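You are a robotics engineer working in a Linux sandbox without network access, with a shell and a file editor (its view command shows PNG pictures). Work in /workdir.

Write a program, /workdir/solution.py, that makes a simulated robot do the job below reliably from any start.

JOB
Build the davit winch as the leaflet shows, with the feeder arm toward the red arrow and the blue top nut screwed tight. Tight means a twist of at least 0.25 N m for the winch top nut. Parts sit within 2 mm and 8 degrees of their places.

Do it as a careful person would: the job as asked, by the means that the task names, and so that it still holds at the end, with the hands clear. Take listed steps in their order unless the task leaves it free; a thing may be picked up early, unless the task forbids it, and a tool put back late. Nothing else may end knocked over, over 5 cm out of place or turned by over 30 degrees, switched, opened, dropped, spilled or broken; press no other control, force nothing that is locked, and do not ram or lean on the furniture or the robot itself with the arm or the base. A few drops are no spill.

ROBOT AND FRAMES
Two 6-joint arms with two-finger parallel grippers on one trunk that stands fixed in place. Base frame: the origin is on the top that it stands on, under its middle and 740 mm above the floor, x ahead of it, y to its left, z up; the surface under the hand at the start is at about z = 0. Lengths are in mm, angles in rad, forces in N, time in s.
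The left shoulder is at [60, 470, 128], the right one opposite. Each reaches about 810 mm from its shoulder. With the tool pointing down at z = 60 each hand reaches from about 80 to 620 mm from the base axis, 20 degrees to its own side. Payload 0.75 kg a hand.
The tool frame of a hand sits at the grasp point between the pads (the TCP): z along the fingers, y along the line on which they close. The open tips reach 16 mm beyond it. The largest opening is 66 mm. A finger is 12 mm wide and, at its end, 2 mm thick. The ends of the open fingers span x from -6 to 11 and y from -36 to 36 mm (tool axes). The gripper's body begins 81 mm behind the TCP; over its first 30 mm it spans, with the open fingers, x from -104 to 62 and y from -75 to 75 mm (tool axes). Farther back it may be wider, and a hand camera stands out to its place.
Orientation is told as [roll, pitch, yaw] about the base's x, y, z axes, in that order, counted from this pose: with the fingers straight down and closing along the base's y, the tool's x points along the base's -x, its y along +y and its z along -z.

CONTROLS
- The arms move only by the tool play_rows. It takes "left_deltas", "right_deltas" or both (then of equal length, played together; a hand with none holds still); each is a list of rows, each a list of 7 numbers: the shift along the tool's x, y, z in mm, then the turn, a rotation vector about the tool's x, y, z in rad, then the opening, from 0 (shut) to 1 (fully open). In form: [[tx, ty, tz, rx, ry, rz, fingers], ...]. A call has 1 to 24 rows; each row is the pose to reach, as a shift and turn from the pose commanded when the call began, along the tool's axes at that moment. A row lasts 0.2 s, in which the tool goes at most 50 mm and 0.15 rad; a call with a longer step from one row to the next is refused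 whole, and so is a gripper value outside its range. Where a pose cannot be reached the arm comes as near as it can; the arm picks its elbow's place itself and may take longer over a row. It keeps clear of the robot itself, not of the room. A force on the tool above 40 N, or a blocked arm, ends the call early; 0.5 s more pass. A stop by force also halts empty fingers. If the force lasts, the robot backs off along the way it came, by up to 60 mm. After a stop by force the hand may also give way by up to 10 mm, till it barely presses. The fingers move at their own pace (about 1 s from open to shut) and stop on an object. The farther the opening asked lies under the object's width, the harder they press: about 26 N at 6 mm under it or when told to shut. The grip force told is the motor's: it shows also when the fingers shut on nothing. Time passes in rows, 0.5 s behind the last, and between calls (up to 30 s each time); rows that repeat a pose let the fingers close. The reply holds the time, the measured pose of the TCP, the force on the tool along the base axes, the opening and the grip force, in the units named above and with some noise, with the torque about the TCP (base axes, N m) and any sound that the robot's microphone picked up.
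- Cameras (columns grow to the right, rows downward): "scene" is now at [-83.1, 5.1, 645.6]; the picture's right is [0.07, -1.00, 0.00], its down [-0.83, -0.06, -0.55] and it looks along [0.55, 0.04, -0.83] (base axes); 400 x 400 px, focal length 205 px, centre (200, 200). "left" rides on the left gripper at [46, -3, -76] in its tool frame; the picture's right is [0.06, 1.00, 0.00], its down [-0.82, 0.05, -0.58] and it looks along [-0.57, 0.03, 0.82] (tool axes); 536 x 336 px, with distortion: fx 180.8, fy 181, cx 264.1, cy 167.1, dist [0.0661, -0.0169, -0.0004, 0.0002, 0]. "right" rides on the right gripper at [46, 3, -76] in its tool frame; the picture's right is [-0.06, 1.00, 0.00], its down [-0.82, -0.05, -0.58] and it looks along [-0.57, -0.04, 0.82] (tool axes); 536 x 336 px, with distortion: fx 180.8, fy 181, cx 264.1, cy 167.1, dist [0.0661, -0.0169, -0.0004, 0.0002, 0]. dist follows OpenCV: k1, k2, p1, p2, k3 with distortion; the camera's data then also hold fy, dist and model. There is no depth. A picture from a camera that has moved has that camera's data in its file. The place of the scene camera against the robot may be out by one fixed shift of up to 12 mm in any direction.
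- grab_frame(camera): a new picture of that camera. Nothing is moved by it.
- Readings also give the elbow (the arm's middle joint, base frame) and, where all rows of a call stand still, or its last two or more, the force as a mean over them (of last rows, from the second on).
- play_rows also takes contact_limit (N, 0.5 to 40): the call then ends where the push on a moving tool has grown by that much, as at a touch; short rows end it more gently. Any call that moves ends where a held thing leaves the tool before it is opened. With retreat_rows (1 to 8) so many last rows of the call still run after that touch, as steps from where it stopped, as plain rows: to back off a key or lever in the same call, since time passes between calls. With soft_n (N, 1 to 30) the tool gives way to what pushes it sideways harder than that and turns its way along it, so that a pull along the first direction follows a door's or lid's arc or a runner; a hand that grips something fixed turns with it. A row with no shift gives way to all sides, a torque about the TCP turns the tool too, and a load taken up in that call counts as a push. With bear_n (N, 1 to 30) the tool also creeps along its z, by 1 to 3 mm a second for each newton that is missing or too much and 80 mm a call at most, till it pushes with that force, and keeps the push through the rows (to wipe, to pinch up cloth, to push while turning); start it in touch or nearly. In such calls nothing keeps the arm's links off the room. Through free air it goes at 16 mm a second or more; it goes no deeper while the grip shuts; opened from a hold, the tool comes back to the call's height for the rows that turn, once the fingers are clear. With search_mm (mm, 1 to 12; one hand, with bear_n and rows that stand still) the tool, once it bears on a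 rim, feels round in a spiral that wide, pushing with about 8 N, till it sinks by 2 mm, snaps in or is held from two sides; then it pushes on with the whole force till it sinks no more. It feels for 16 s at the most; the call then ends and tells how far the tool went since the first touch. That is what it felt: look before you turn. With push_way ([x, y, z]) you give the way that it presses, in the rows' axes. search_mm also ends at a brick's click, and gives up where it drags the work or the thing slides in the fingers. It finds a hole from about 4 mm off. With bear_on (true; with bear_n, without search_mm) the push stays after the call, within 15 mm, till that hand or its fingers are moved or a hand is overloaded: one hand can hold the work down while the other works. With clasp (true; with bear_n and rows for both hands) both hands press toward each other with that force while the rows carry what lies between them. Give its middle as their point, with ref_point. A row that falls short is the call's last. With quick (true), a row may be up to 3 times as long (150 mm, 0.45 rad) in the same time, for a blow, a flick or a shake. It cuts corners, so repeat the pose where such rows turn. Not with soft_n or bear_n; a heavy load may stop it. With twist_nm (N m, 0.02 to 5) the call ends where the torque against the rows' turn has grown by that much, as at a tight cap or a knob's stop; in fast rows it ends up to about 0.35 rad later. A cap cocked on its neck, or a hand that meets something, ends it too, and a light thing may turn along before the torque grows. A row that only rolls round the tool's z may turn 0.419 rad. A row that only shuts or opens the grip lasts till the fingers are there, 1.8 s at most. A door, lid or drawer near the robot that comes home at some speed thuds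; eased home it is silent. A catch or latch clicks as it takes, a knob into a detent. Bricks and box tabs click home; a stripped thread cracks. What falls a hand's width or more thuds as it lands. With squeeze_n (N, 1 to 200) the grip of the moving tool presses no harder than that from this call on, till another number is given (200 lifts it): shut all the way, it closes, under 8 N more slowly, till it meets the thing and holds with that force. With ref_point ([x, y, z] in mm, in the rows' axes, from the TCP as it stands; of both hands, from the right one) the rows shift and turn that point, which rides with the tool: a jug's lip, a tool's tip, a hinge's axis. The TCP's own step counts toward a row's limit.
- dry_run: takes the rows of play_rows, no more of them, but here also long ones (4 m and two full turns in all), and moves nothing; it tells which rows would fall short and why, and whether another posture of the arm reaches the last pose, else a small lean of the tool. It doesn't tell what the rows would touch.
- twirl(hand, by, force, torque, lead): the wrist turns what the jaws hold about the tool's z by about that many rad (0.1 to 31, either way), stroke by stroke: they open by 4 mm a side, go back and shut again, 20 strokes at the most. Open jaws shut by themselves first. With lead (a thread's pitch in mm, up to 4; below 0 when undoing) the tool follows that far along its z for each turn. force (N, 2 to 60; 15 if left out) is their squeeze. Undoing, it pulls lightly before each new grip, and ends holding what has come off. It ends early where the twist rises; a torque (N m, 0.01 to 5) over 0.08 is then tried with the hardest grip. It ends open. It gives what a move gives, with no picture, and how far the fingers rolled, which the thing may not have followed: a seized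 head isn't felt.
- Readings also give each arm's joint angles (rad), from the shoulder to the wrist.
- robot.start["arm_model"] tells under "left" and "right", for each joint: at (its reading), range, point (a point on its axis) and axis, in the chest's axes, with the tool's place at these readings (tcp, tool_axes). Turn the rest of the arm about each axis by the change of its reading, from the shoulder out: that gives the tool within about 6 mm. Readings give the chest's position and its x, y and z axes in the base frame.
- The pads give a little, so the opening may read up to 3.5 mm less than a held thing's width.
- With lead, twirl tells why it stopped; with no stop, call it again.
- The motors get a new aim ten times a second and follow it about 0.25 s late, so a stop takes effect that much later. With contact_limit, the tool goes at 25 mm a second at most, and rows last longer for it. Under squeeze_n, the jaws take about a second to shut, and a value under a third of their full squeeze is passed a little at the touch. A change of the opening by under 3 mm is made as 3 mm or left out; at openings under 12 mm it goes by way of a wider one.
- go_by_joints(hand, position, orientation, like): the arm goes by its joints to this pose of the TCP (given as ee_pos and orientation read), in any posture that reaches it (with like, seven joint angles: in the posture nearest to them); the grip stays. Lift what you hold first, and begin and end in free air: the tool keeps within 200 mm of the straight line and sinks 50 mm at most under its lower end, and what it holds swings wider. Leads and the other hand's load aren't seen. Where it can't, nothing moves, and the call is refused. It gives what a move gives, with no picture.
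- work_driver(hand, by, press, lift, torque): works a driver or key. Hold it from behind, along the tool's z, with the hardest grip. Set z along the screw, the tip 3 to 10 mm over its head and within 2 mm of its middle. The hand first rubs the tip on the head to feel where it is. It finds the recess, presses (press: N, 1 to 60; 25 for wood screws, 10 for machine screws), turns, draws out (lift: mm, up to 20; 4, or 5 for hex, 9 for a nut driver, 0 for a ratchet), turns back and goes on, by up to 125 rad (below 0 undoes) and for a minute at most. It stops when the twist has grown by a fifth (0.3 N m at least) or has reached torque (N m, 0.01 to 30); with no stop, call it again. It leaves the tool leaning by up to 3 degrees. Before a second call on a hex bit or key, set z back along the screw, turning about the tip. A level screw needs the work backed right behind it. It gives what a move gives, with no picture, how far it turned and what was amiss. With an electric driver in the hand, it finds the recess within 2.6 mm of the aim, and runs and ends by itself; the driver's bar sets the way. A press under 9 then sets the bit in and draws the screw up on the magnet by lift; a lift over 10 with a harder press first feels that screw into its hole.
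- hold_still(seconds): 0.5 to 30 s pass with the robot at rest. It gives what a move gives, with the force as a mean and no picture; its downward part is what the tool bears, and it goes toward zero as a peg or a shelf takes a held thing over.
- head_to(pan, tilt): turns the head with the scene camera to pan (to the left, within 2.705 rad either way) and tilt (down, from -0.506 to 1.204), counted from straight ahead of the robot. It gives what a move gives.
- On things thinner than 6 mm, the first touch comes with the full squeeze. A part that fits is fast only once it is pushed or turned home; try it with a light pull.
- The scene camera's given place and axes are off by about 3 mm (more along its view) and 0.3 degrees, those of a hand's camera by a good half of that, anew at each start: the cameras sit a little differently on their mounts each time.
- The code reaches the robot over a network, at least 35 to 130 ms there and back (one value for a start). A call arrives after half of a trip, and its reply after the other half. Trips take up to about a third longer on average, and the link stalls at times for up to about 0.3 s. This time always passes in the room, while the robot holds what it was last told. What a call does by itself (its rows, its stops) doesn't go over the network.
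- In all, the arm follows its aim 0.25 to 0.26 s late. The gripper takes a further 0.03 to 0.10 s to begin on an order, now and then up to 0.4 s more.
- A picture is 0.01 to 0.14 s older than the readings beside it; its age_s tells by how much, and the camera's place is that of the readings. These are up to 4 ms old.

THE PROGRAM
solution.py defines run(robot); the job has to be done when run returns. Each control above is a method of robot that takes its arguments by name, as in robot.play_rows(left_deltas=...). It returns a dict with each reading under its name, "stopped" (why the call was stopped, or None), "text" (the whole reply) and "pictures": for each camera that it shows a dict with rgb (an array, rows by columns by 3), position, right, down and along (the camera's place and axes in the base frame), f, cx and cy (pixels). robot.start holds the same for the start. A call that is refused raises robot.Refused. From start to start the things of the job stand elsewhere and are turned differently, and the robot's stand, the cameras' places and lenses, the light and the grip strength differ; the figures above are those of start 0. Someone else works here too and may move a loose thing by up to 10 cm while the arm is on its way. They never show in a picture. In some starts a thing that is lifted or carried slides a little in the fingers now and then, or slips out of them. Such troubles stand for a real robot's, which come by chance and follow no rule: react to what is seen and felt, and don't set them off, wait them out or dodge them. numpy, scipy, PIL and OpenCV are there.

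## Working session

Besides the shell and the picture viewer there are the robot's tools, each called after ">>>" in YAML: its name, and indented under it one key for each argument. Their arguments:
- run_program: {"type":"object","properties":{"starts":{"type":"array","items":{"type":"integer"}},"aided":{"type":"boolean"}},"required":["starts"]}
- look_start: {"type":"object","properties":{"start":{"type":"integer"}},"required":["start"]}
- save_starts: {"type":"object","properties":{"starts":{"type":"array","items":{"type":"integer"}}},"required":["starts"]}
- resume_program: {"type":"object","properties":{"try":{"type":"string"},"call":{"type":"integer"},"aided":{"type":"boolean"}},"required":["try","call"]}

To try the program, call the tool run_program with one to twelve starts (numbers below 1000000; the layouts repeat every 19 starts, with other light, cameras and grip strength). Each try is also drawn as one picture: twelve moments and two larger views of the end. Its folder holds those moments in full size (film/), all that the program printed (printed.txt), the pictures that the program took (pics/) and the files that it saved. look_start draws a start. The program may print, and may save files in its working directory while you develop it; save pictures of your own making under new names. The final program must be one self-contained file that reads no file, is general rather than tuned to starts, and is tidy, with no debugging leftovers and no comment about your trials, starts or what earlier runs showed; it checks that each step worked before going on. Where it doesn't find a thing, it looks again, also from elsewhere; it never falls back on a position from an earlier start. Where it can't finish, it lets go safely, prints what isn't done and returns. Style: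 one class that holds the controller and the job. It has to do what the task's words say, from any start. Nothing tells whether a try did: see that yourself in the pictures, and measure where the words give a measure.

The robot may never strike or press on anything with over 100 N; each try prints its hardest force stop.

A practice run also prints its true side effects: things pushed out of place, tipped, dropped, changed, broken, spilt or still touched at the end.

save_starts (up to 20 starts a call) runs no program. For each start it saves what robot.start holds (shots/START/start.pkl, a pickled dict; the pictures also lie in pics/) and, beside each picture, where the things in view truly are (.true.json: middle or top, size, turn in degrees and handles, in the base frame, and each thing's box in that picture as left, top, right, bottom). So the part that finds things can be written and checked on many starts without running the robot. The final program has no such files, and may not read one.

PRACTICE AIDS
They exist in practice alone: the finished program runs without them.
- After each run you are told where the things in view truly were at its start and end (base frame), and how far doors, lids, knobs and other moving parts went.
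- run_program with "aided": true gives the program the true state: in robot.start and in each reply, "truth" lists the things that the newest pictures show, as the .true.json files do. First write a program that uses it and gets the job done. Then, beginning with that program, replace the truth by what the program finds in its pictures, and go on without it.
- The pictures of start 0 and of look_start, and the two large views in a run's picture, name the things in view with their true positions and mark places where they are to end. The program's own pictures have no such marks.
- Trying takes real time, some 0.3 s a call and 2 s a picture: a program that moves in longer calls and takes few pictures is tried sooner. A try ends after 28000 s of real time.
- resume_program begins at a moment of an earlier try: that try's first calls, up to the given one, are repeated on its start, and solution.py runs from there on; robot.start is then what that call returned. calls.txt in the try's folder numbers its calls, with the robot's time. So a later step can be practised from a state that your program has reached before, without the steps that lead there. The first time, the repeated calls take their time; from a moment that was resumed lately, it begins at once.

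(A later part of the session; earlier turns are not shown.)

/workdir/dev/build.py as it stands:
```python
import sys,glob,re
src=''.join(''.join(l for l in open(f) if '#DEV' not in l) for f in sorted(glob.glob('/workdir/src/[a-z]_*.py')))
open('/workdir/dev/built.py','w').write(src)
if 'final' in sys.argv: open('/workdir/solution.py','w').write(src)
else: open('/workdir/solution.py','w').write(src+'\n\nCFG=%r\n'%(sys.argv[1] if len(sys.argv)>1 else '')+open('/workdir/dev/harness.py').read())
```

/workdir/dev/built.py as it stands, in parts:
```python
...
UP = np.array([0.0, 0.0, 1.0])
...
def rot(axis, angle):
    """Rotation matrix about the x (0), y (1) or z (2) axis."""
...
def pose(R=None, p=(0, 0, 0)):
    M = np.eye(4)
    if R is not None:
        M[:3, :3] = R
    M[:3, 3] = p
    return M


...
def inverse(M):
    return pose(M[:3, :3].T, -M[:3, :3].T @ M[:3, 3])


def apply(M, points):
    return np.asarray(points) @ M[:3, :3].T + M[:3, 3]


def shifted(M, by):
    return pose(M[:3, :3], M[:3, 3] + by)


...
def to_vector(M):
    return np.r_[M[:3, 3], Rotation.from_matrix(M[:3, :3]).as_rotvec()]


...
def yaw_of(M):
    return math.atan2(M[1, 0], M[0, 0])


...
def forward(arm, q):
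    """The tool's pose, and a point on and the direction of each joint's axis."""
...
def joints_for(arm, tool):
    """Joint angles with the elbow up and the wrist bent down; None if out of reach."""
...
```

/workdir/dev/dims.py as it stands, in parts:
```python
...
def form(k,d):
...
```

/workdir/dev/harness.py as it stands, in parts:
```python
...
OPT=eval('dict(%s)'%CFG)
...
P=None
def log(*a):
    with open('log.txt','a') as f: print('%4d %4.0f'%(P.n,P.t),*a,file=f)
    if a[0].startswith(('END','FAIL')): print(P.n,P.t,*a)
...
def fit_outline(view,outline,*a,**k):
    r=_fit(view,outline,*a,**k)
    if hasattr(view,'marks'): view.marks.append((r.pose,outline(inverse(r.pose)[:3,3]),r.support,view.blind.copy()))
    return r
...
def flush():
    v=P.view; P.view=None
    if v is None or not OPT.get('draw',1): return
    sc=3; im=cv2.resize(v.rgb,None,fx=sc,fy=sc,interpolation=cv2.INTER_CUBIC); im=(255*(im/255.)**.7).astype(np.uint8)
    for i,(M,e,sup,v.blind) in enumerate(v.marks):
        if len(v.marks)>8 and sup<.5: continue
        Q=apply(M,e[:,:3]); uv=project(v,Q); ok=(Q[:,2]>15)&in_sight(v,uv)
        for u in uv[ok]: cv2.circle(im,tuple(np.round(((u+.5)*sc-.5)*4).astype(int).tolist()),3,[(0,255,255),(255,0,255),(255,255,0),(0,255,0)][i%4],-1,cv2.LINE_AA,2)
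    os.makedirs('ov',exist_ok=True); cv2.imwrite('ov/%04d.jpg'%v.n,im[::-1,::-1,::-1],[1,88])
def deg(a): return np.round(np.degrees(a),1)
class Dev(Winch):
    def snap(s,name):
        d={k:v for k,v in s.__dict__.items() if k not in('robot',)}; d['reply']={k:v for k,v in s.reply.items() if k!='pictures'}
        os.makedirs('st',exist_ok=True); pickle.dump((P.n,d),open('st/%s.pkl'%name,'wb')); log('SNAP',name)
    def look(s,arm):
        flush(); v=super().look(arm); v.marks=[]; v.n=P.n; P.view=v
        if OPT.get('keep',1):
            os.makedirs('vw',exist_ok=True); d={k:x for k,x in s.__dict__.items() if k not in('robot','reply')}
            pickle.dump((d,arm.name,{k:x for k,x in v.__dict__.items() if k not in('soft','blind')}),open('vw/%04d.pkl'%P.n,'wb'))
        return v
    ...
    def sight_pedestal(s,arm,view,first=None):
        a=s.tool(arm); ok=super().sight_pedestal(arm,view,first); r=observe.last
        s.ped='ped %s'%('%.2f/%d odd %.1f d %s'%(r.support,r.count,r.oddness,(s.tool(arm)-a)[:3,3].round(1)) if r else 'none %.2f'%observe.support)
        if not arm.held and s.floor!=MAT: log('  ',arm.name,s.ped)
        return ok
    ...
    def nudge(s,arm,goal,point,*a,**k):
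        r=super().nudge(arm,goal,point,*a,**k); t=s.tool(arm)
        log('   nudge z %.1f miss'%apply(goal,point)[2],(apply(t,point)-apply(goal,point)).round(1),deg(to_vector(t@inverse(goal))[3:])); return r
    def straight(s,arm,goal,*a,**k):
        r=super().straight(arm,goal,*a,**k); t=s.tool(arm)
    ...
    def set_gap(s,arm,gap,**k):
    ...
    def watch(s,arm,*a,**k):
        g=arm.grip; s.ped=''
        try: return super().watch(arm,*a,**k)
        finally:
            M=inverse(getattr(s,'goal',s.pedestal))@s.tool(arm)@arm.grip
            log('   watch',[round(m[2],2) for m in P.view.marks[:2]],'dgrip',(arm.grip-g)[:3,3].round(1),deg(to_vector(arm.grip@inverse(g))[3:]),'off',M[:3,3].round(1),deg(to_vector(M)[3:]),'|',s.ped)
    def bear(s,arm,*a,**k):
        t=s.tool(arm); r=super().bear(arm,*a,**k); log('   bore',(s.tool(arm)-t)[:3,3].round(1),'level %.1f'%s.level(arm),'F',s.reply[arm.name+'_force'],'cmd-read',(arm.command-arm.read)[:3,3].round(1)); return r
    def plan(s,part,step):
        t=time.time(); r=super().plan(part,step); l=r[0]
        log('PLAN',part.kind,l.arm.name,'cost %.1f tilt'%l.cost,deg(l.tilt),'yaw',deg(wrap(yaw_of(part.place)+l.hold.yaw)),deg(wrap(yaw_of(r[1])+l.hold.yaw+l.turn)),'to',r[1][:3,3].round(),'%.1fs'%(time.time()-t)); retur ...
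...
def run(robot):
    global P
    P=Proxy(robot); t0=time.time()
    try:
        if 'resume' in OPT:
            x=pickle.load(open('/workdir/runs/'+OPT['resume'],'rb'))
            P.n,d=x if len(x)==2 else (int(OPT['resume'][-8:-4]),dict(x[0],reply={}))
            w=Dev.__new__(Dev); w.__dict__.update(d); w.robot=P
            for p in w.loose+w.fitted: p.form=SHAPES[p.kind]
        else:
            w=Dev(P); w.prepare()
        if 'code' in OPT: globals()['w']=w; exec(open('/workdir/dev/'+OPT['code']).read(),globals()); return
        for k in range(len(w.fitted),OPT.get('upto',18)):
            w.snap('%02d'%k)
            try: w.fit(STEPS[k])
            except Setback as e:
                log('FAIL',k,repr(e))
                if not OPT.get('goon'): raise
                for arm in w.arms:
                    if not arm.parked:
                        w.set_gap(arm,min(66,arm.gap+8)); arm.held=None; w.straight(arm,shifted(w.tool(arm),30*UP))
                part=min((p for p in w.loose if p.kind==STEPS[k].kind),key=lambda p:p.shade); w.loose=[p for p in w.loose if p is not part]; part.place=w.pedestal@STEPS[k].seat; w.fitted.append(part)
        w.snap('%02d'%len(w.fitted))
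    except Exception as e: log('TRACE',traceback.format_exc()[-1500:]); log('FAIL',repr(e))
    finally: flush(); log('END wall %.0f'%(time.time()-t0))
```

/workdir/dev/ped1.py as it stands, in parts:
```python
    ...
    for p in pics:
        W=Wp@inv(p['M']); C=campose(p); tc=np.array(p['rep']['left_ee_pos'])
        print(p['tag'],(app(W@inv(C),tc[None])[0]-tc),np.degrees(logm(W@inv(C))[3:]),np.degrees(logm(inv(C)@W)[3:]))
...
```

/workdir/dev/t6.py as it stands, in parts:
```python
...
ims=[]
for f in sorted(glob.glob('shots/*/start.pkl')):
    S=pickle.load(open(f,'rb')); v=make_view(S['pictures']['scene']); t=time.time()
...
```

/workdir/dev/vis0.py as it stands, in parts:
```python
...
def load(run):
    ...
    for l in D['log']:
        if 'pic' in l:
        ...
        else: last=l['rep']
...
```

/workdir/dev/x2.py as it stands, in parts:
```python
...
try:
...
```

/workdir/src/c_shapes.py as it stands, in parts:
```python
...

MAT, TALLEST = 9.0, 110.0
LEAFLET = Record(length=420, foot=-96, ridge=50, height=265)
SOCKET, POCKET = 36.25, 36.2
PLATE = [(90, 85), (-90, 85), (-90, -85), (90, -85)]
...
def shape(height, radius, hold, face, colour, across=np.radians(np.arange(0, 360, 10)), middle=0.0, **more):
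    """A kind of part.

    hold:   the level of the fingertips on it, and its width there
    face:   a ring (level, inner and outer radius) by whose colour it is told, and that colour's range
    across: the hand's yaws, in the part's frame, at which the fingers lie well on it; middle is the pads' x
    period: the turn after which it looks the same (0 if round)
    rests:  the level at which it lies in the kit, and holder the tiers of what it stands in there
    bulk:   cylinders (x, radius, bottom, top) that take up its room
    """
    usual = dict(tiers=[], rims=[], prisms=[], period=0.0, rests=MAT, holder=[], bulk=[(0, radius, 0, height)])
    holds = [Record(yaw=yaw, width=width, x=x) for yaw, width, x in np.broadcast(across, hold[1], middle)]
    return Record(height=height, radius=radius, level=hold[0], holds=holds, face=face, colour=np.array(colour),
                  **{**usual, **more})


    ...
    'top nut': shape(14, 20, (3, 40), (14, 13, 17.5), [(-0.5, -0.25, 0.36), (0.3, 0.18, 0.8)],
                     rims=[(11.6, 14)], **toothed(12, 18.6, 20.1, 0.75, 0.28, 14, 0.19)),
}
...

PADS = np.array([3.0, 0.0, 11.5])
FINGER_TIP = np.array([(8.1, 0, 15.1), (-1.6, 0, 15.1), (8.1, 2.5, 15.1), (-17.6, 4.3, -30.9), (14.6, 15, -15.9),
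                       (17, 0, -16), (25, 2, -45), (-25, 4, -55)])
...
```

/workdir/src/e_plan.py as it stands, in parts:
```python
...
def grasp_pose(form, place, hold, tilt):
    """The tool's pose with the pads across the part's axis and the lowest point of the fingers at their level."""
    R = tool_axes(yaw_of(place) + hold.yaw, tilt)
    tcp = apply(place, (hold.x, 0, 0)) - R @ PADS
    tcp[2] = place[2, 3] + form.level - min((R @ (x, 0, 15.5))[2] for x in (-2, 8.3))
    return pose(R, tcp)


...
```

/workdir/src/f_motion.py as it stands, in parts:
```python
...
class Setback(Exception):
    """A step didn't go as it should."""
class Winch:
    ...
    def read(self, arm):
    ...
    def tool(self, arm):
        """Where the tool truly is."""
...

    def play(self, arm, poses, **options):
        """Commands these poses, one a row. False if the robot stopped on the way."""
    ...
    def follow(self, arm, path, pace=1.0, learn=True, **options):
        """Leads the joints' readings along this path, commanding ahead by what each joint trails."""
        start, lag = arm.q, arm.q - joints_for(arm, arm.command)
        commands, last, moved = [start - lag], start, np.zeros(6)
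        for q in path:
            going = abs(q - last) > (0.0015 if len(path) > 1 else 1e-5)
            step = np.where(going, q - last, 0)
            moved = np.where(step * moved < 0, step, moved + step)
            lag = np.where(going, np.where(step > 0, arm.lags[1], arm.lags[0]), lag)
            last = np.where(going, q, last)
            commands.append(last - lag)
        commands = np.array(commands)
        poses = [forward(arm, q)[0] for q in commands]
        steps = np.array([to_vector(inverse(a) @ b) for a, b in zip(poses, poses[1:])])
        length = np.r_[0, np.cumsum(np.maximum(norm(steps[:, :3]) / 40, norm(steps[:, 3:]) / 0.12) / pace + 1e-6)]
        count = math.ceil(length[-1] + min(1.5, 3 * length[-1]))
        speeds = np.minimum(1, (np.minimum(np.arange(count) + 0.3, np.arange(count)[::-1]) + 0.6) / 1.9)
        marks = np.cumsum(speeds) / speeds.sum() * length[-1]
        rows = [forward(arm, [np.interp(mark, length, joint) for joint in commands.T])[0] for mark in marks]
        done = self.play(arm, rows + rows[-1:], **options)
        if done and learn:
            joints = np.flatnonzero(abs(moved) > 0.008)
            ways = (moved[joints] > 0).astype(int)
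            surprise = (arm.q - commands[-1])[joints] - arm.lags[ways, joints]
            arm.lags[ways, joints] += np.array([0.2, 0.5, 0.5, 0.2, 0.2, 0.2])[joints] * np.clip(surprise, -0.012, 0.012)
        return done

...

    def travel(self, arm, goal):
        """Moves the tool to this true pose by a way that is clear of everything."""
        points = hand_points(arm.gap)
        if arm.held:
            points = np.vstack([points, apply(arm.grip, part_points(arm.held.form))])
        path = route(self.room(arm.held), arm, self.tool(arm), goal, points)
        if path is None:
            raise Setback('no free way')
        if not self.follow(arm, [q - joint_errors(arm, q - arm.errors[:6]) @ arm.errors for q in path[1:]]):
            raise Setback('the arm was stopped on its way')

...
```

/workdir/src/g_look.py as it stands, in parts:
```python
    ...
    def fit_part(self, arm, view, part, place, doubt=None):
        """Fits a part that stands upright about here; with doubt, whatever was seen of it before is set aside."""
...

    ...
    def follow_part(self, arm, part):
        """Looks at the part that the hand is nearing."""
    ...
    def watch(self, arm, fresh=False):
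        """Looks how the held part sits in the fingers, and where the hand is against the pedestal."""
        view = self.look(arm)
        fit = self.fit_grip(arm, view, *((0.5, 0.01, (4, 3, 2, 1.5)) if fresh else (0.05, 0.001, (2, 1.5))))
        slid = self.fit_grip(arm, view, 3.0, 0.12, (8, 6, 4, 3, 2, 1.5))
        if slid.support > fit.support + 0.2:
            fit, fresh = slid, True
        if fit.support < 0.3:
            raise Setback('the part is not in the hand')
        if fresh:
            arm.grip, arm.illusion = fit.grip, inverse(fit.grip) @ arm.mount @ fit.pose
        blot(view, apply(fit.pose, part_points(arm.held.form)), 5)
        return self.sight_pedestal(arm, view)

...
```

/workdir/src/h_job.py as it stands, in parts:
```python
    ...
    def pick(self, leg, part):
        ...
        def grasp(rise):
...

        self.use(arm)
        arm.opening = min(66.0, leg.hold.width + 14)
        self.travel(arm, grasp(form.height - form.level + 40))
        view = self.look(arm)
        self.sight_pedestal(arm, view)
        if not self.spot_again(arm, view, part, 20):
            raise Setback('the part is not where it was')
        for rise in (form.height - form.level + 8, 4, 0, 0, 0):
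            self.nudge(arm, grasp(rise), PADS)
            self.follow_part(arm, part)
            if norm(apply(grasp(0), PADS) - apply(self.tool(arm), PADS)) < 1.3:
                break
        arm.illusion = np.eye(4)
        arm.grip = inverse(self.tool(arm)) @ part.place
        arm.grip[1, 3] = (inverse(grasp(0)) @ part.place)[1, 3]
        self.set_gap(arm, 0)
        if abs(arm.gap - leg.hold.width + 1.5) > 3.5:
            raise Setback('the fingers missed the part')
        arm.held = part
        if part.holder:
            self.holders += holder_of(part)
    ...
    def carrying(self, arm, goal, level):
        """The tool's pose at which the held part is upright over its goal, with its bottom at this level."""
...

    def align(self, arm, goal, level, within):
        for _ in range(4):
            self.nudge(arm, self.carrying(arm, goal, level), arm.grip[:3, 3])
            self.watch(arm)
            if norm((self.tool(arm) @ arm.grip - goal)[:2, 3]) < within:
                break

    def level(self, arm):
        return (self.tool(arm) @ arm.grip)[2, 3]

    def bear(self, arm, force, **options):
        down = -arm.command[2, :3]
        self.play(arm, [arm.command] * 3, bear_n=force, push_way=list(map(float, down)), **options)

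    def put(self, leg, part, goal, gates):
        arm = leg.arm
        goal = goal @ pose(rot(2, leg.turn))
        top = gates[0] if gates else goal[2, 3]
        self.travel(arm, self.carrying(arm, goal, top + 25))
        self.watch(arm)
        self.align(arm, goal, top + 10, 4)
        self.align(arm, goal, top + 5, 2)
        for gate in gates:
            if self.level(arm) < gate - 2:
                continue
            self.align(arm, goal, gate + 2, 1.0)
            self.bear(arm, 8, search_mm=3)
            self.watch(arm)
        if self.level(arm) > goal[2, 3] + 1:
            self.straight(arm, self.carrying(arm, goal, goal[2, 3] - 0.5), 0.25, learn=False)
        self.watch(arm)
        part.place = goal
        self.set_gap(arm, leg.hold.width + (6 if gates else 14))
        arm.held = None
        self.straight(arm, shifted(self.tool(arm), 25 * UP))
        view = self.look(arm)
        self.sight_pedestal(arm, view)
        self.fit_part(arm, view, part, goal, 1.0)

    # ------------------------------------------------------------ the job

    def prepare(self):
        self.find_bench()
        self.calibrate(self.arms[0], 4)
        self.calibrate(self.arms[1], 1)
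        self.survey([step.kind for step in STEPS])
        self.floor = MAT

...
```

```bash
cd /workdir; python3 - <<'E'
import re
p='src/f_motion.py'; s=open(p).read()
s=s.replace("""            lag = np.where(going, np.where(step > 0, arm.lags[1], arm.lags[0]), lag)
            last = np.where(going, q, last)
""","""            lag = np.where(going, np.where(step > 0, arm.lags[1], arm.lags[0]), lag)
            if len(commands) == 1:
                commands.append(start - lag)
            last = np.where(going, q, last)
""")
s=s.replace("""    def travel(self, arm, goal):""","""    def regain(self, arm):
        \"\"\"Where the robot has led the tool by itself, a stop at the slightest drag makes its command known again.\"\"\"
        for way in (UP, -UP, UP):
            if not self.play(arm, [shifted(arm.command, 3 * k * way) for k in range(1, 9)], contact_limit=0.5):
                return

    def relax(self, arm):
        \"\"\"Stops pressing on anything, without moving.\"\"\"
        self.play(arm, [forward(arm, arm.q - arm.lags.mean(0))[0]])

    def travel(self, arm, goal):""")
open(p,'w').write(s)

p='src/c_shapes.py'; s=open(p).read()
s=s.replace("""    bulk:   cylinders (x, radius, bottom, top) that take up its room
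""","""    bulk:   cylinders (x, radius, bottom, top) that take up its room
    pinch:  the point of the tool that is brought onto its axis
""")
s=s.replace("rests=MAT, holder=[], bulk=[(0, radius, 0, height)])","rests=MAT, holder=[], bulk=[(0, radius, 0, height)], pinch=PADS)")
s=s.replace("PADS = np.array([3.0, 0.0, 11.5])\n","")
s=s.replace("MAT, TALLEST = 9.0, 110.0\n","MAT, TALLEST = 9.0, 110.0\nPADS = np.array([3.0, 0.0, 11.5])\n")
s=s.replace("rims=[(11.6, 14)], **toothed","rims=[(11.6, 14)], pinch=PADS * UP, **toothed")
open(p,'w').write(s)
p='src/e_plan.py'; s=open(p).read()
s=s.replace("- R @ PADS","- R @ form.pinch")
open(p,'w').write(s)

p='src/g_look.py'; s=open(p).read()
s=s.replace("""        if slid.support > fit.support + 0.2:
            fit, fresh = slid, True
        if fit.support < 0.3:
            raise Setback('the part is not in the hand')
        if fresh:
""","""        if slid.support > fit.support + 0.2 and slid.count > fit.count + 5:
            fit, fresh = slid, True
        if arm.gap < 2:
            raise Setback('the part is not in the hand')
        if fresh and fit.support > 0.5:
""")
open(p,'w').write(s)

p='src/h_job.py'; s=open(p).read()
a=s.index("        for rise in (form.height - form.level + 8, 4, 0, 0, 0):"); b=s.index("        arm.illusion = np.eye(4)")
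s=s[:a]+"""        rises = [form.height - form.level + 8, 4, 0]
        for _ in range(9):
            self.nudge(arm, grasp(rises.pop(0)), PADS)
            self.follow_part(arm, part)
            if not rises:
                x, y, z = (apply(self.tool(arm), PADS) - apply(grasp(0), PADS)) @ rot(2, yaw_of(part.place) + leg.hold.yaw)
                rises = [5, 0] if abs(x) > 1.8 or abs(y) > 3 or z < -2.2 else [-0.3] if z > 1.3 else []
                if not rises:
                    break
"""+s[b:]
a=s.index("    def align("); b=s.index("    # ------------------------------------------------------------ the job")
s=s[:a]+'''    def level(self, arm):
        return (self.tool(arm) @ arm.grip)[2, 3]

    def lower(self, arm, goal, level, free=True):
        """Brings the held part to this level over its goal; free says that it touches nothing on the way."""
        self.nudge(arm, self.carrying(arm, goal, level), arm.grip[:3, 3], free)

    def feel(self, arm):
        """Lets the robot feel round for the way down."""
        down = -arm.command[2, :3]
        if self.play(arm, [arm.command] * 3, bear_n=5, push_way=list(map(float, down)), search_mm=3):
            self.regain(arm)

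    def pass_gate(self, arm, goal, gate, free):
        """Brings the held part past the level from which it is guided."""
        for attempt in range(4):
            for above in (10, 5.5, 2):
                if self.level(arm) > gate + above + 1.5:
                    self.lower(arm, goal, gate + above, free)
                    self.watch(arm)
            self.lower(arm, goal, gate - 5, False)
            if self.level(arm) > gate - 2:
                self.watch(arm)
                self.feel(arm)
            self.watch(arm)
            if self.level(arm) < gate - 2:
                return
            self.straight(arm, self.carrying(arm, goal, gate + 10), learn=False)
            self.watch(arm)
        raise Setback('the part does not go in')

    def put(self, leg, part, goal, gates):
        arm, seat = leg.arm, goal[2, 3]
        goal = goal @ pose(rot(2, leg.turn))
        self.travel(arm, self.carrying(arm, goal, max([seat, *gates]) + 25))
        self.watch(arm)
        for gate in gates:
            if self.level(arm) > gate - 2:
                self.pass_gate(arm, goal, gate, gate == gates[0])
        if self.level(arm) > seat + 12:
            self.lower(arm, goal, seat + 6, not gates)
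            self.watch(arm)
        for beyond_seat in (2.5, 6, 10):
            self.lower(arm, goal, seat - beyond_seat, False)
            if self.level(arm) < seat + 0.8:
                break
        self.relax(arm)
        self.watch(arm)
        part.place = goal
        if part.kind == 'top nut' and gates:
            self.tighten(arm)
        self.set_gap(arm, leg.hold.width + (6 if gates else 14))
        arm.held = None
        self.straight(arm, shifted(self.tool(arm), 25 * UP))
        view = self.look(arm)
        self.sight_pedestal(arm, view)
        self.fit_part(arm, view, part, goal, 1.0)

    def tighten(self, arm):
        for _ in range(3):
            self.reply = self.robot.twirl(hand=arm.name, by=25, force=15, torque=0.4, lead=2)
            self.read(arm)
            arm.command = arm.read
            self.look(arm)
            if self.reply['stopped']:
                break

'''+s[b:]
open(p,'w').write(s)

p='dev/harness.py'; s=open(p).read()
a=s.index("    def bear(s"); b=s.index("    def plan(s")
s=s[:a]+'''    def feel(s,arm,*a,**k):
        t=s.tool(arm); r=super().feel(arm,*a,**k); log('   FELT',(s.tool(arm)-t)[:3,3].round(1),'level %.1f'%s.level(arm),'F',s.reply[arm.name+'_force']); return r
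    def follow(s,arm,path,pace=1.0,learn=True,**k):
        q0,c0,l0=arm.q,joints_for(arm,arm.command),arm.lags.copy(); r=super().follow(arm,path,pace,learn,**k)
        with open('lags.pkl','ab') as f: pickle.dump(dict(n=P.n,arm=arm.name,q0=q0,c0=c0,q=arm.q,c=joints_for(arm,arm.command),path=np.array(path),lags=l0,ok=r,learn=learn,held=arm.held and arm.held.kind,F=s.reply[arm.name+'_force']),f)
        return r
    def lower(s,arm,goal,level,*a,**k):
        s.quiet=1; super().lower(arm,goal,level,*a,**k); s.quiet=0; M=inverse(goal)@s.tool(arm)@arm.grip
        log('   lower %.1f -> %.1f'%(level,s.level(arm)),M[:2,3].round(1),deg(to_vector(M)[3:]),'F',np.round(s.reply[arm.name+'_force']))
    quiet=0
'''+s[b:]
s=s.replace("""        log('   nudge z %.1f miss'%apply(goal,point)[2],(apply(t,point)-apply(goal,point)).round(1),deg(to_vector(t@inverse(goal))[3:])); return r""","""        if not s.quiet: log('   nudge z %.1f miss'%apply(goal,point)[2],(apply(t,point)-apply(goal,point)).round(1),deg(to_vector(t@inverse(goal))[3:]))
        return r""")
s=s.replace("[round(m[2],2) for m in P.view.marks[:2]]","['%.2f/%d'%(m[2],m[4]) for m in P.view.marks[:2]]")
s=s.replace("r.support,view.blind.copy()))","r.support,view.blind.copy(),r.count))").replace("for i,(M,e,sup,v.blind) in","for i,(M,e,sup,v.blind,_) in")
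s=s.replace("""        for k in range(len(w.fitted),OPT.get('upto',18)):
            w.snap('%02d'%k)
""","""        ks=range(OPT.get('first',getattr(w,'k',0)),OPT.get('upto',18))
        if 'parts' in OPT: ks=OPT['parts'][int(abs(robot.start['left_ee_pos'][0])*10)%len(OPT['parts'])]
        for k in ks:
            w.k=k; w.snap('%02d'%k)
""").replace("w.snap('%02d'%len(w.fitted))","w.k=k+1; w.snap('%02d'%w.k)")
open(p,'w').write(s)
import pickle,glob
for f in sorted(glob.glob('shots/*/start.pkl'),key=lambda f:int(f.split('/')[1])):
    S=pickle.load(open(f,'rb')); print(f.split('/')[1],int(abs(S['left_ee_pos'][0])*10)%2,int(abs(S['left_ee_pos'][0])*10)%3,end=' | ')
E
```

```text
0 1 1 | 1 1 0 | 2 1 0 | 3 0 0 | 4 0 2 | 5 1 0 | 6 0 0 | 7 1 0 | 8 0 1 | 9 1 0 | 11 1 1 | 13 0 0 | 14 0 2 | 15 1 2 | 16 1 1 | 
```

```bash
cd /workdir; python3 dev/build.py "goon=1,parts=[range(0,8),range(8,15),range(15,18)]" && python3 -c "import ast;ast.parse(open('solution.py').read())"
```

```text
(no output)
```

>>> run_program:
  starts: [1,3,0,8,4,14]

```text
start 1: the program ran to its end; ended at 378 s after 252 calls; force stops 0; side effects: none; picture: runs/014_start1/film.png
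truly, at the start (base frame, mm): gear axle middle [339.0, -120.0, 25.0], turned 45.0 degrees; large winch gear middle [297.0, -163.0, 14.0], turned 45.0 degrees; small winch gear middle [251.0, -209.0, 14.0], turned 45.0 degrees; gear axle middle [297.0, -78.0, 25.0], turned 45.0 degrees; large winch gear middle [255.0, -120.0, 14.0], turned 45.0 degrees; small winch gear middle [209.0, -166.0, 14.0], turned 45.0 degrees; thrust ring middle [233.0, -28.0, 13.0], turned 45.0 degrees; roller bearing middle [177.0, -85.0, 17.0], turned 45.0 degrees; bearing spacer middle [124.0, -138.0, 14.0], turned 45.0 degrees; roller bearing middle [124.0, -32.0, 17.0], turned 45.0 degrees; winch drum middle [453.0, 240.0, 49.0], turned 45.0 degrees; black tailing jaw middle [544.0, 106.0, 16.0], turned 45.0 degrees; grey tailing jaw middle [619.0, 180.0, 16.0], turned 45.0 degrees; line feeder arm middle [590.0, 300.0, 30.0], turned 45.0 degrees; winch spindle middle [182.0, 30.0, 58.0], turned 45.0 degrees; winch top nut middle [679.0, 240.0, 16.0], turned 45.0 degrees
truly, at the end (base frame, mm): gear axle middle [332.0, 49.0, 53.0], turned 79.0 degrees; large winch gear middle [332.0, 49.0, 51.0], turned -41.0 degrees; small winch gear middle [332.0, 49.0, 61.0], turned 111.0 degrees; gear axle middle [383.0, 99.0, 53.0], turned 44.0 degrees; large winch gear middle [383.0, 100.0, 51.0], turned -23.0 degrees; small winch gear middle [383.0, 99.0, 61.0], turned -21.0 degrees; winch pawl middle [332.0, 100.0, 47.0], turned 47.0 degrees; thrust ring middle [233.0, -28.0, 13.0], turned 45.0 degrees; roller bearing middle [177.0, -85.0, 17.0], turned 45.0 degrees; bearing spacer middle [124.0, -138.0, 14.0], turned 45.0 degrees; roller bearing middle [124.0, -32.0, 17.0], turned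 45.0 degrees; winch drum middle [453.0, 240.0, 49.0], turned 45.0 degrees; black tailing jaw middle [545.0, 106.0, 16.0], turned 45.0 degrees; grey tailing jaw middle [619.0, 180.0, 16.0], turned 45.0 degrees; line feeder arm middle [590.0, 300.0, 30.0], turned 45.0 degrees; winch spindle middle [182.0, 30.0, 58.0], turned 45.0 degrees
76 138.4 FAIL 1 Setback('no free way')
252 377.4 END wall 1366

start 3: the program ran to its end; ended at 423 s after 269 calls; force stops 0; side effects: none; picture: runs/014_start3/film.png
truly, at the start (base frame, mm): gear axle middle [339.0, -120.0, 25.0], turned 45.0 degrees; large winch gear middle [297.0, -163.0, 14.0], turned 45.0 degrees; large winch gear middle [255.0, -120.0, 14.0], turned 45.0 degrees; thrust ring middle [233.0, -28.0, 13.0], turned 45.0 degrees; roller bearing middle [177.0, -85.0, 17.0], turned 45.0 degrees; bearing spacer middle [124.0, -138.0, 14.0], turned 45.0 degrees; roller bearing middle [124.0, -32.0, 17.0], turned 45.0 degrees; winch drum middle [453.0, 240.0, 49.0], turned 45.0 degrees; black tailing jaw middle [544.0, 106.0, 16.0], turned 45.0 degrees; grey tailing jaw middle [619.0, 180.0, 16.0], turned 45.0 degrees; line feeder arm middle [590.0, 300.0, 30.0], turned 45.0 degrees; winch spindle middle [182.0, 30.0, 58.0], turned 45.0 degrees; winch top nut middle [679.0, 240.0, 16.0], turned 45.0 degrees; winch pedestal middle [357.0, 74.0, 85.0], turned 45.0 degrees; winch leaflet middle [144.0, 246.0, 133.0], turned 47.0 degrees; winch kit board middle [375.0, 57.0, 22.0], turned 45.0 degrees
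truly, at the end (base frame, mm): gear axle middle [332.0, 49.0, 53.0], turned 78.0 degrees; large winch gear middle [382.0, 99.0, 51.0], turned 113.0 degrees; winch pawl middle [382.0, 48.0, 47.0], turned -133.0 degrees; gear axle middle [382.0, 99.0, 53.0], turned 34.0 degrees; large winch gear middle [332.0, 49.0, 51.0], turned 157.0 degrees; small winch gear middle [332.0, 49.0, 61.0], turned 110.0 degrees; thrust ring middle [233.0, -28.0, 13.0], turned 45.0 degrees; roller bearing middle [177.0, -85.0, 17.0], turned 45.0 degrees; bearing spacer middle [124.0, -138.0, 14.0], turned 45.0 degrees; roller bearing middle [124.0, -32.0, 17.0], turned 45.0 degrees; winch drum middle [453.0, 240.0, 49.0], turned 45.0 degrees; black tailing jaw middle [544.0, 106.0, 16.0], turned 45.0 degrees; grey tailing jaw middle [619.0, 180.0, 16.0], turned 45.0 degrees; line feeder arm middle [590.0, 300.0, 30.0], turned 45.0 degrees; winch spindle middle [182.0, 31.0, 58.0], turned 45.0 degrees; winch top nut middle [679.0, 240.0, 16.0], turned 45.0 degrees
34 95.1 FAIL 0 Setback('the part is not where it was')
242 390.3 FAIL 6 Setback('the part is not where it was')
269 422.4 END wall 1510

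start 0: the program ran to its end; ended at 349 s after 223 calls; force stops 0; side effects: none; picture: runs/014_start0/film.png
truly, at the start (base frame, mm): gear axle middle [339.0, -120.0, 25.0], turned 45.0 degrees; large winch gear middle [297.0, -163.0, 14.0], turned 45.0 degrees; small winch gear middle [251.0, -209.0, 14.0], turned 45.0 degrees; gear axle middle [297.0, -78.0, 25.0], turned 45.0 degrees; large winch gear middle [255.0, -120.0, 14.0], turned 45.0 degrees; small winch gear middle [209.0, -166.0, 14.0], turned 45.0 degrees; thrust ring middle [233.0, -28.0, 13.0], turned 45.0 degrees; roller bearing middle [177.0, -85.0, 17.0], turned 45.0 degrees; bearing spacer middle [124.0, -138.0, 14.0], turned 45.0 degrees; roller bearing middle [124.0, -32.0, 17.0], turned 45.0 degrees; winch drum middle [453.0, 240.0, 49.0], turned 45.0 degrees; black tailing jaw middle [544.0, 106.0, 16.0], turned 45.0 degrees; grey tailing jaw middle [619.0, 180.0, 16.0], turned 45.0 degrees; line feeder arm middle [590.0, 300.0, 30.0], turned 45.0 degrees; winch spindle middle [182.0, 30.0, 58.0], turned 45.0 degrees; winch top nut middle [679.0, 240.0, 16.0], turned 45.0 degrees
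truly, at the end (base frame, mm): large winch gear middle [297.0, -163.0, 14.0], turned 45.0 degrees; small winch gear middle [251.0, -209.0, 14.0], turned 45.0 degrees; large winch gear middle [255.0, -120.0, 14.0], turned 45.0 degrees; small winch gear middle [209.0, -166.0, 14.0], turned 45.0 degrees; roller bearing middle [124.0, -32.0, 17.0], turned 45.0 degrees; winch drum middle [357.0, 73.0, 78.0], turned 23.0 degrees; black tailing jaw middle [357.0, 74.0, 125.0], turned 31.0 degrees; grey tailing jaw middle [619.0, 180.0, 16.0], turned 45.0 degrees; line feeder arm middle [590.0, 300.0, 30.0], turned 45.0 degrees; winch spindle middle [182.0, 30.0, 58.0], turned 45.0 degrees; winch top nut middle [679.0, 240.0, 16.0], turned 45.0 degrees; winch kit board middle [375.0, 56.0, 22.0], turned 45.0 degrees; winch pedestal middle [357.0, 74.0, 85.0], turned 45.0 degrees; blue mailer front wall middle [569.0, 103.0, -214.0], turned to 0.0 degrees (shut 90.0, open 0.0); blue mailer left front ear middle [478.0, 13.0, -214.0], turned to -0.0 degrees (shut 90.0, open 0.0); winch leaflet middle [197.0, 266.0, 133.0], turned 43.0 degrees
truly, parts that move: blue mailer front wall turns from 90 (shut) to 0 (open) degrees: 0 at the start, 0 to 0 on the way, 0 at the end; blue mailer left front ear turns from 90 (shut) to 0 (open) degrees: -0 at the start, -0 to -0 on the way, -0 at the end
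141 253.2 FAIL 11 Setback('no free way')
221 345.2 FAIL 14 Setback('the part is not where it was')
223 348.8 END wall 1491

start 8: the program ran to its end; ended at 382 s after 260 calls; force stops 0; side effects: none; picture: runs/014_start8/film.png
truly, at the start (base frame, mm): gear axle middle [339.0, -120.0, 25.0], turned 45.0 degrees; large winch gear middle [297.0, -163.0, 14.0], turned 45.0 degrees; large winch gear middle [255.0, -120.0, 14.0], turned 45.0 degrees; thrust ring middle [233.0, -28.0, 13.0], turned 45.0 degrees; roller bearing middle [177.0, -85.0, 17.0], turned 45.0 degrees; bearing spacer middle [124.0, -138.0, 14.0], turned 45.0 degrees; roller bearing middle [124.0, -32.0, 17.0], turned 45.0 degrees; winch drum middle [453.0, 240.0, 49.0], turned 45.0 degrees; black tailing jaw middle [544.0, 106.0, 16.0], turned 45.0 degrees; grey tailing jaw middle [619.0, 180.0, 16.0], turned 45.0 degrees; line feeder arm middle [590.0, 300.0, 30.0], turned 45.0 degrees; winch spindle middle [182.0, 30.0, 58.0], turned 45.0 degrees; winch top nut middle [679.0, 240.0, 16.0], turned 45.0 degrees
truly, at the end (base frame, mm): gear axle middle [339.0, -120.0, 25.0], turned 45.0 degrees; large winch gear middle [297.0, -163.0, 14.0], turned 45.0 degrees; small winch gear middle [251.0, -209.0, 14.0], turned 45.0 degrees; winch pawl middle [209.0, -251.0, 19.0], turned 45.0 degrees; gear axle middle [297.0, -78.0, 25.0], turned 45.0 degrees; large winch gear middle [255.0, -120.0, 14.0], turned 45.0 degrees; small winch gear middle [209.0, -166.0, 14.0], turned 45.0 degrees; winch pawl middle [167.0, -208.0, 19.0], turned 45.0 degrees; thrust ring middle [262.0, -38.0, 13.0], turned 45.0 degrees; winch drum middle [357.0, 73.0, 77.0], turned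 21.0 degrees; black tailing jaw middle [357.0, 74.0, 123.0], turned 29.0 degrees; grey tailing jaw middle [357.0, 74.0, 136.0], turned 11.0 degrees; line feeder arm middle [590.0, 300.0, 30.0], turned 45.0 degrees; winch spindle middle [182.0, 30.0, 58.0], turned 45.0 degrees; winch pedestal middle [357.0, 74.0, 85.0], turned 45.0 degrees; winch kit board middle [375.0, 57.0, 22.0], turned 45.0 degrees
29 81.6 FAIL 8 Setback('the part is not where it was')
260 381.6 END wall 1826

start 4: the program ran to its end; ended at 394 s after 201 calls; force stops 1, the hardest at 40 N; side effects: none; picture: runs/014_start4/film.png
truly, at the start (base frame, mm): gear axle middle [339.0, -120.0, 25.0], turned 45.0 degrees; large winch gear middle [297.0, -163.0, 14.0], turned 45.0 degrees; small winch gear middle [251.0, -209.0, 14.0], turned 45.0 degrees; gear axle middle [297.0, -78.0, 25.0], turned 45.0 degrees; large winch gear middle [255.0, -120.0, 14.0], turned 45.0 degrees; small winch gear middle [209.0, -166.0, 14.0], turned 45.0 degrees; thrust ring middle [233.0, -28.0, 13.0], turned 45.0 degrees; roller bearing middle [177.0, -85.0, 17.0], turned 45.0 degrees; bearing spacer middle [124.0, -138.0, 14.0], turned 45.0 degrees; roller bearing middle [124.0, -32.0, 17.0], turned 45.0 degrees; winch drum middle [453.0, 240.0, 49.0], turned 45.0 degrees; black tailing jaw middle [544.0, 106.0, 16.0], turned 45.0 degrees; grey tailing jaw middle [619.0, 180.0, 16.0], turned 45.0 degrees; line feeder arm middle [590.0, 300.0, 30.0], turned 45.0 degrees; winch spindle middle [182.0, 30.0, 58.0], turned 45.0 degrees; winch top nut middle [679.0, 240.0, 16.0], turned 45.0 degrees
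truly, at the end (base frame, mm): gear axle middle [340.0, -120.0, 25.0], turned 45.0 degrees; large winch gear middle [297.0, -163.0, 14.0], turned 45.0 degrees; small winch gear middle [251.0, -209.0, 14.0], turned 45.0 degrees; large winch gear middle [255.0, -120.0, 14.0], turned 45.0 degrees; small winch gear middle [209.0, -166.0, 14.0], turned 45.0 degrees; thrust ring middle [233.0, -28.0, 13.0], turned 45.0 degrees; roller bearing middle [177.0, -85.0, 17.0], turned 45.0 degrees; bearing spacer middle [124.0, -138.0, 14.0], turned 45.0 degrees; roller bearing middle [124.0, -32.0, 17.0], turned 45.0 degrees; winch drum middle [453.0, 240.0, 49.0], turned 45.0 degrees; black tailing jaw middle [545.0, 106.0, 16.0], turned 45.0 degrees; grey tailing jaw middle [619.0, 180.0, 16.0], turned 45.0 degrees; winch spindle middle [357.0, 74.0, 125.0], turned 69.0 degrees; winch top nut middle [357.0, 74.0, 165.0], turned 162.0 degrees; winch pedestal middle [357.0, 74.0, 85.0], turned 45.0 degrees; winch kit board middle [375.0, 56.0, 22.0], turned 45.0 degrees
109 249.9 FAIL 15 Setback('the part does not go in')
201 393.8 END wall 1514

start 14: the program ran to its end; ended at 155 s after 92 calls; force stops 0; side effects: none; picture: runs/014_start14/film.png
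truly, at the start (base frame, mm): gear axle middle [339.0, -120.0, 25.0], turned 45.0 degrees; large winch gear middle [297.0, -163.0, 14.0], turned 45.0 degrees; small winch gear middle [251.0, -209.0, 14.0], turned 45.0 degrees; gear axle middle [297.0, -78.0, 25.0], turned 45.0 degrees; large winch gear middle [255.0, -120.0, 14.0], turned 45.0 degrees; small winch gear middle [209.0, -166.0, 14.0], turned 45.0 degrees; thrust ring middle [233.0, -28.0, 13.0], turned 45.0 degrees; roller bearing middle [177.0, -85.0, 17.0], turned 45.0 degrees; bearing spacer middle [124.0, -138.0, 14.0], turned 45.0 degrees; roller bearing middle [124.0, -32.0, 17.0], turned 45.0 degrees; winch drum middle [453.0, 240.0, 49.0], turned 45.0 degrees; black tailing jaw middle [544.0, 106.0, 16.0], turned 45.0 degrees; grey tailing jaw middle [619.0, 180.0, 16.0], turned 45.0 degrees; line feeder arm middle [590.0, 300.0, 30.0], turned 45.0 degrees; winch spindle middle [182.0, 30.0, 58.0], turned 45.0 degrees; winch top nut middle [679.0, 240.0, 16.0], turned 45.0 degrees
truly, at the end (base frame, mm): large winch gear middle [297.0, -163.0, 14.0], turned 45.0 degrees; small winch gear middle [251.0, -209.0, 14.0], turned 45.0 degrees; winch pawl middle [209.0, -251.0, 19.0], turned 45.0 degrees; gear axle middle [297.0, -78.0, 25.0], turned 45.0 degrees; large winch gear middle [255.0, -120.0, 14.0], turned 45.0 degrees; small winch gear middle [209.0, -166.0, 14.0], turned 45.0 degrees; winch pawl middle [167.0, -208.0, 19.0], turned 45.0 degrees; thrust ring middle [233.0, -28.0, 13.0], turned 45.0 degrees; roller bearing middle [177.0, -85.0, 17.0], turned 45.0 degrees; bearing spacer middle [124.0, -138.0, 14.0], turned 45.0 degrees; roller bearing middle [124.0, -32.0, 17.0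], turned 45.0 degrees; winch drum middle [453.0, 240.0, 49.0], turned 45.0 degrees; black tailing jaw middle [544.0, 106.0, 16.0], turned 45.0 degrees; grey tailing jaw middle [619.0, 180.0, 16.0], turned 45.0 degrees; line feeder arm middle [367.0, 83.0, 136.0], turned 44.0 degrees; winch spindle middle [357.0, 74.0, 125.0], turned 60.0 degrees
90 150.6 FAIL 17 Setback('no hold is found for the top nut')
92 155.3 END wall 611
```

```bash
cd /workdir; ls runs | tail -7
```

```text
013_start0
014_start0
014_start1
014_start14
014_start3
014_start4
014_start8
```

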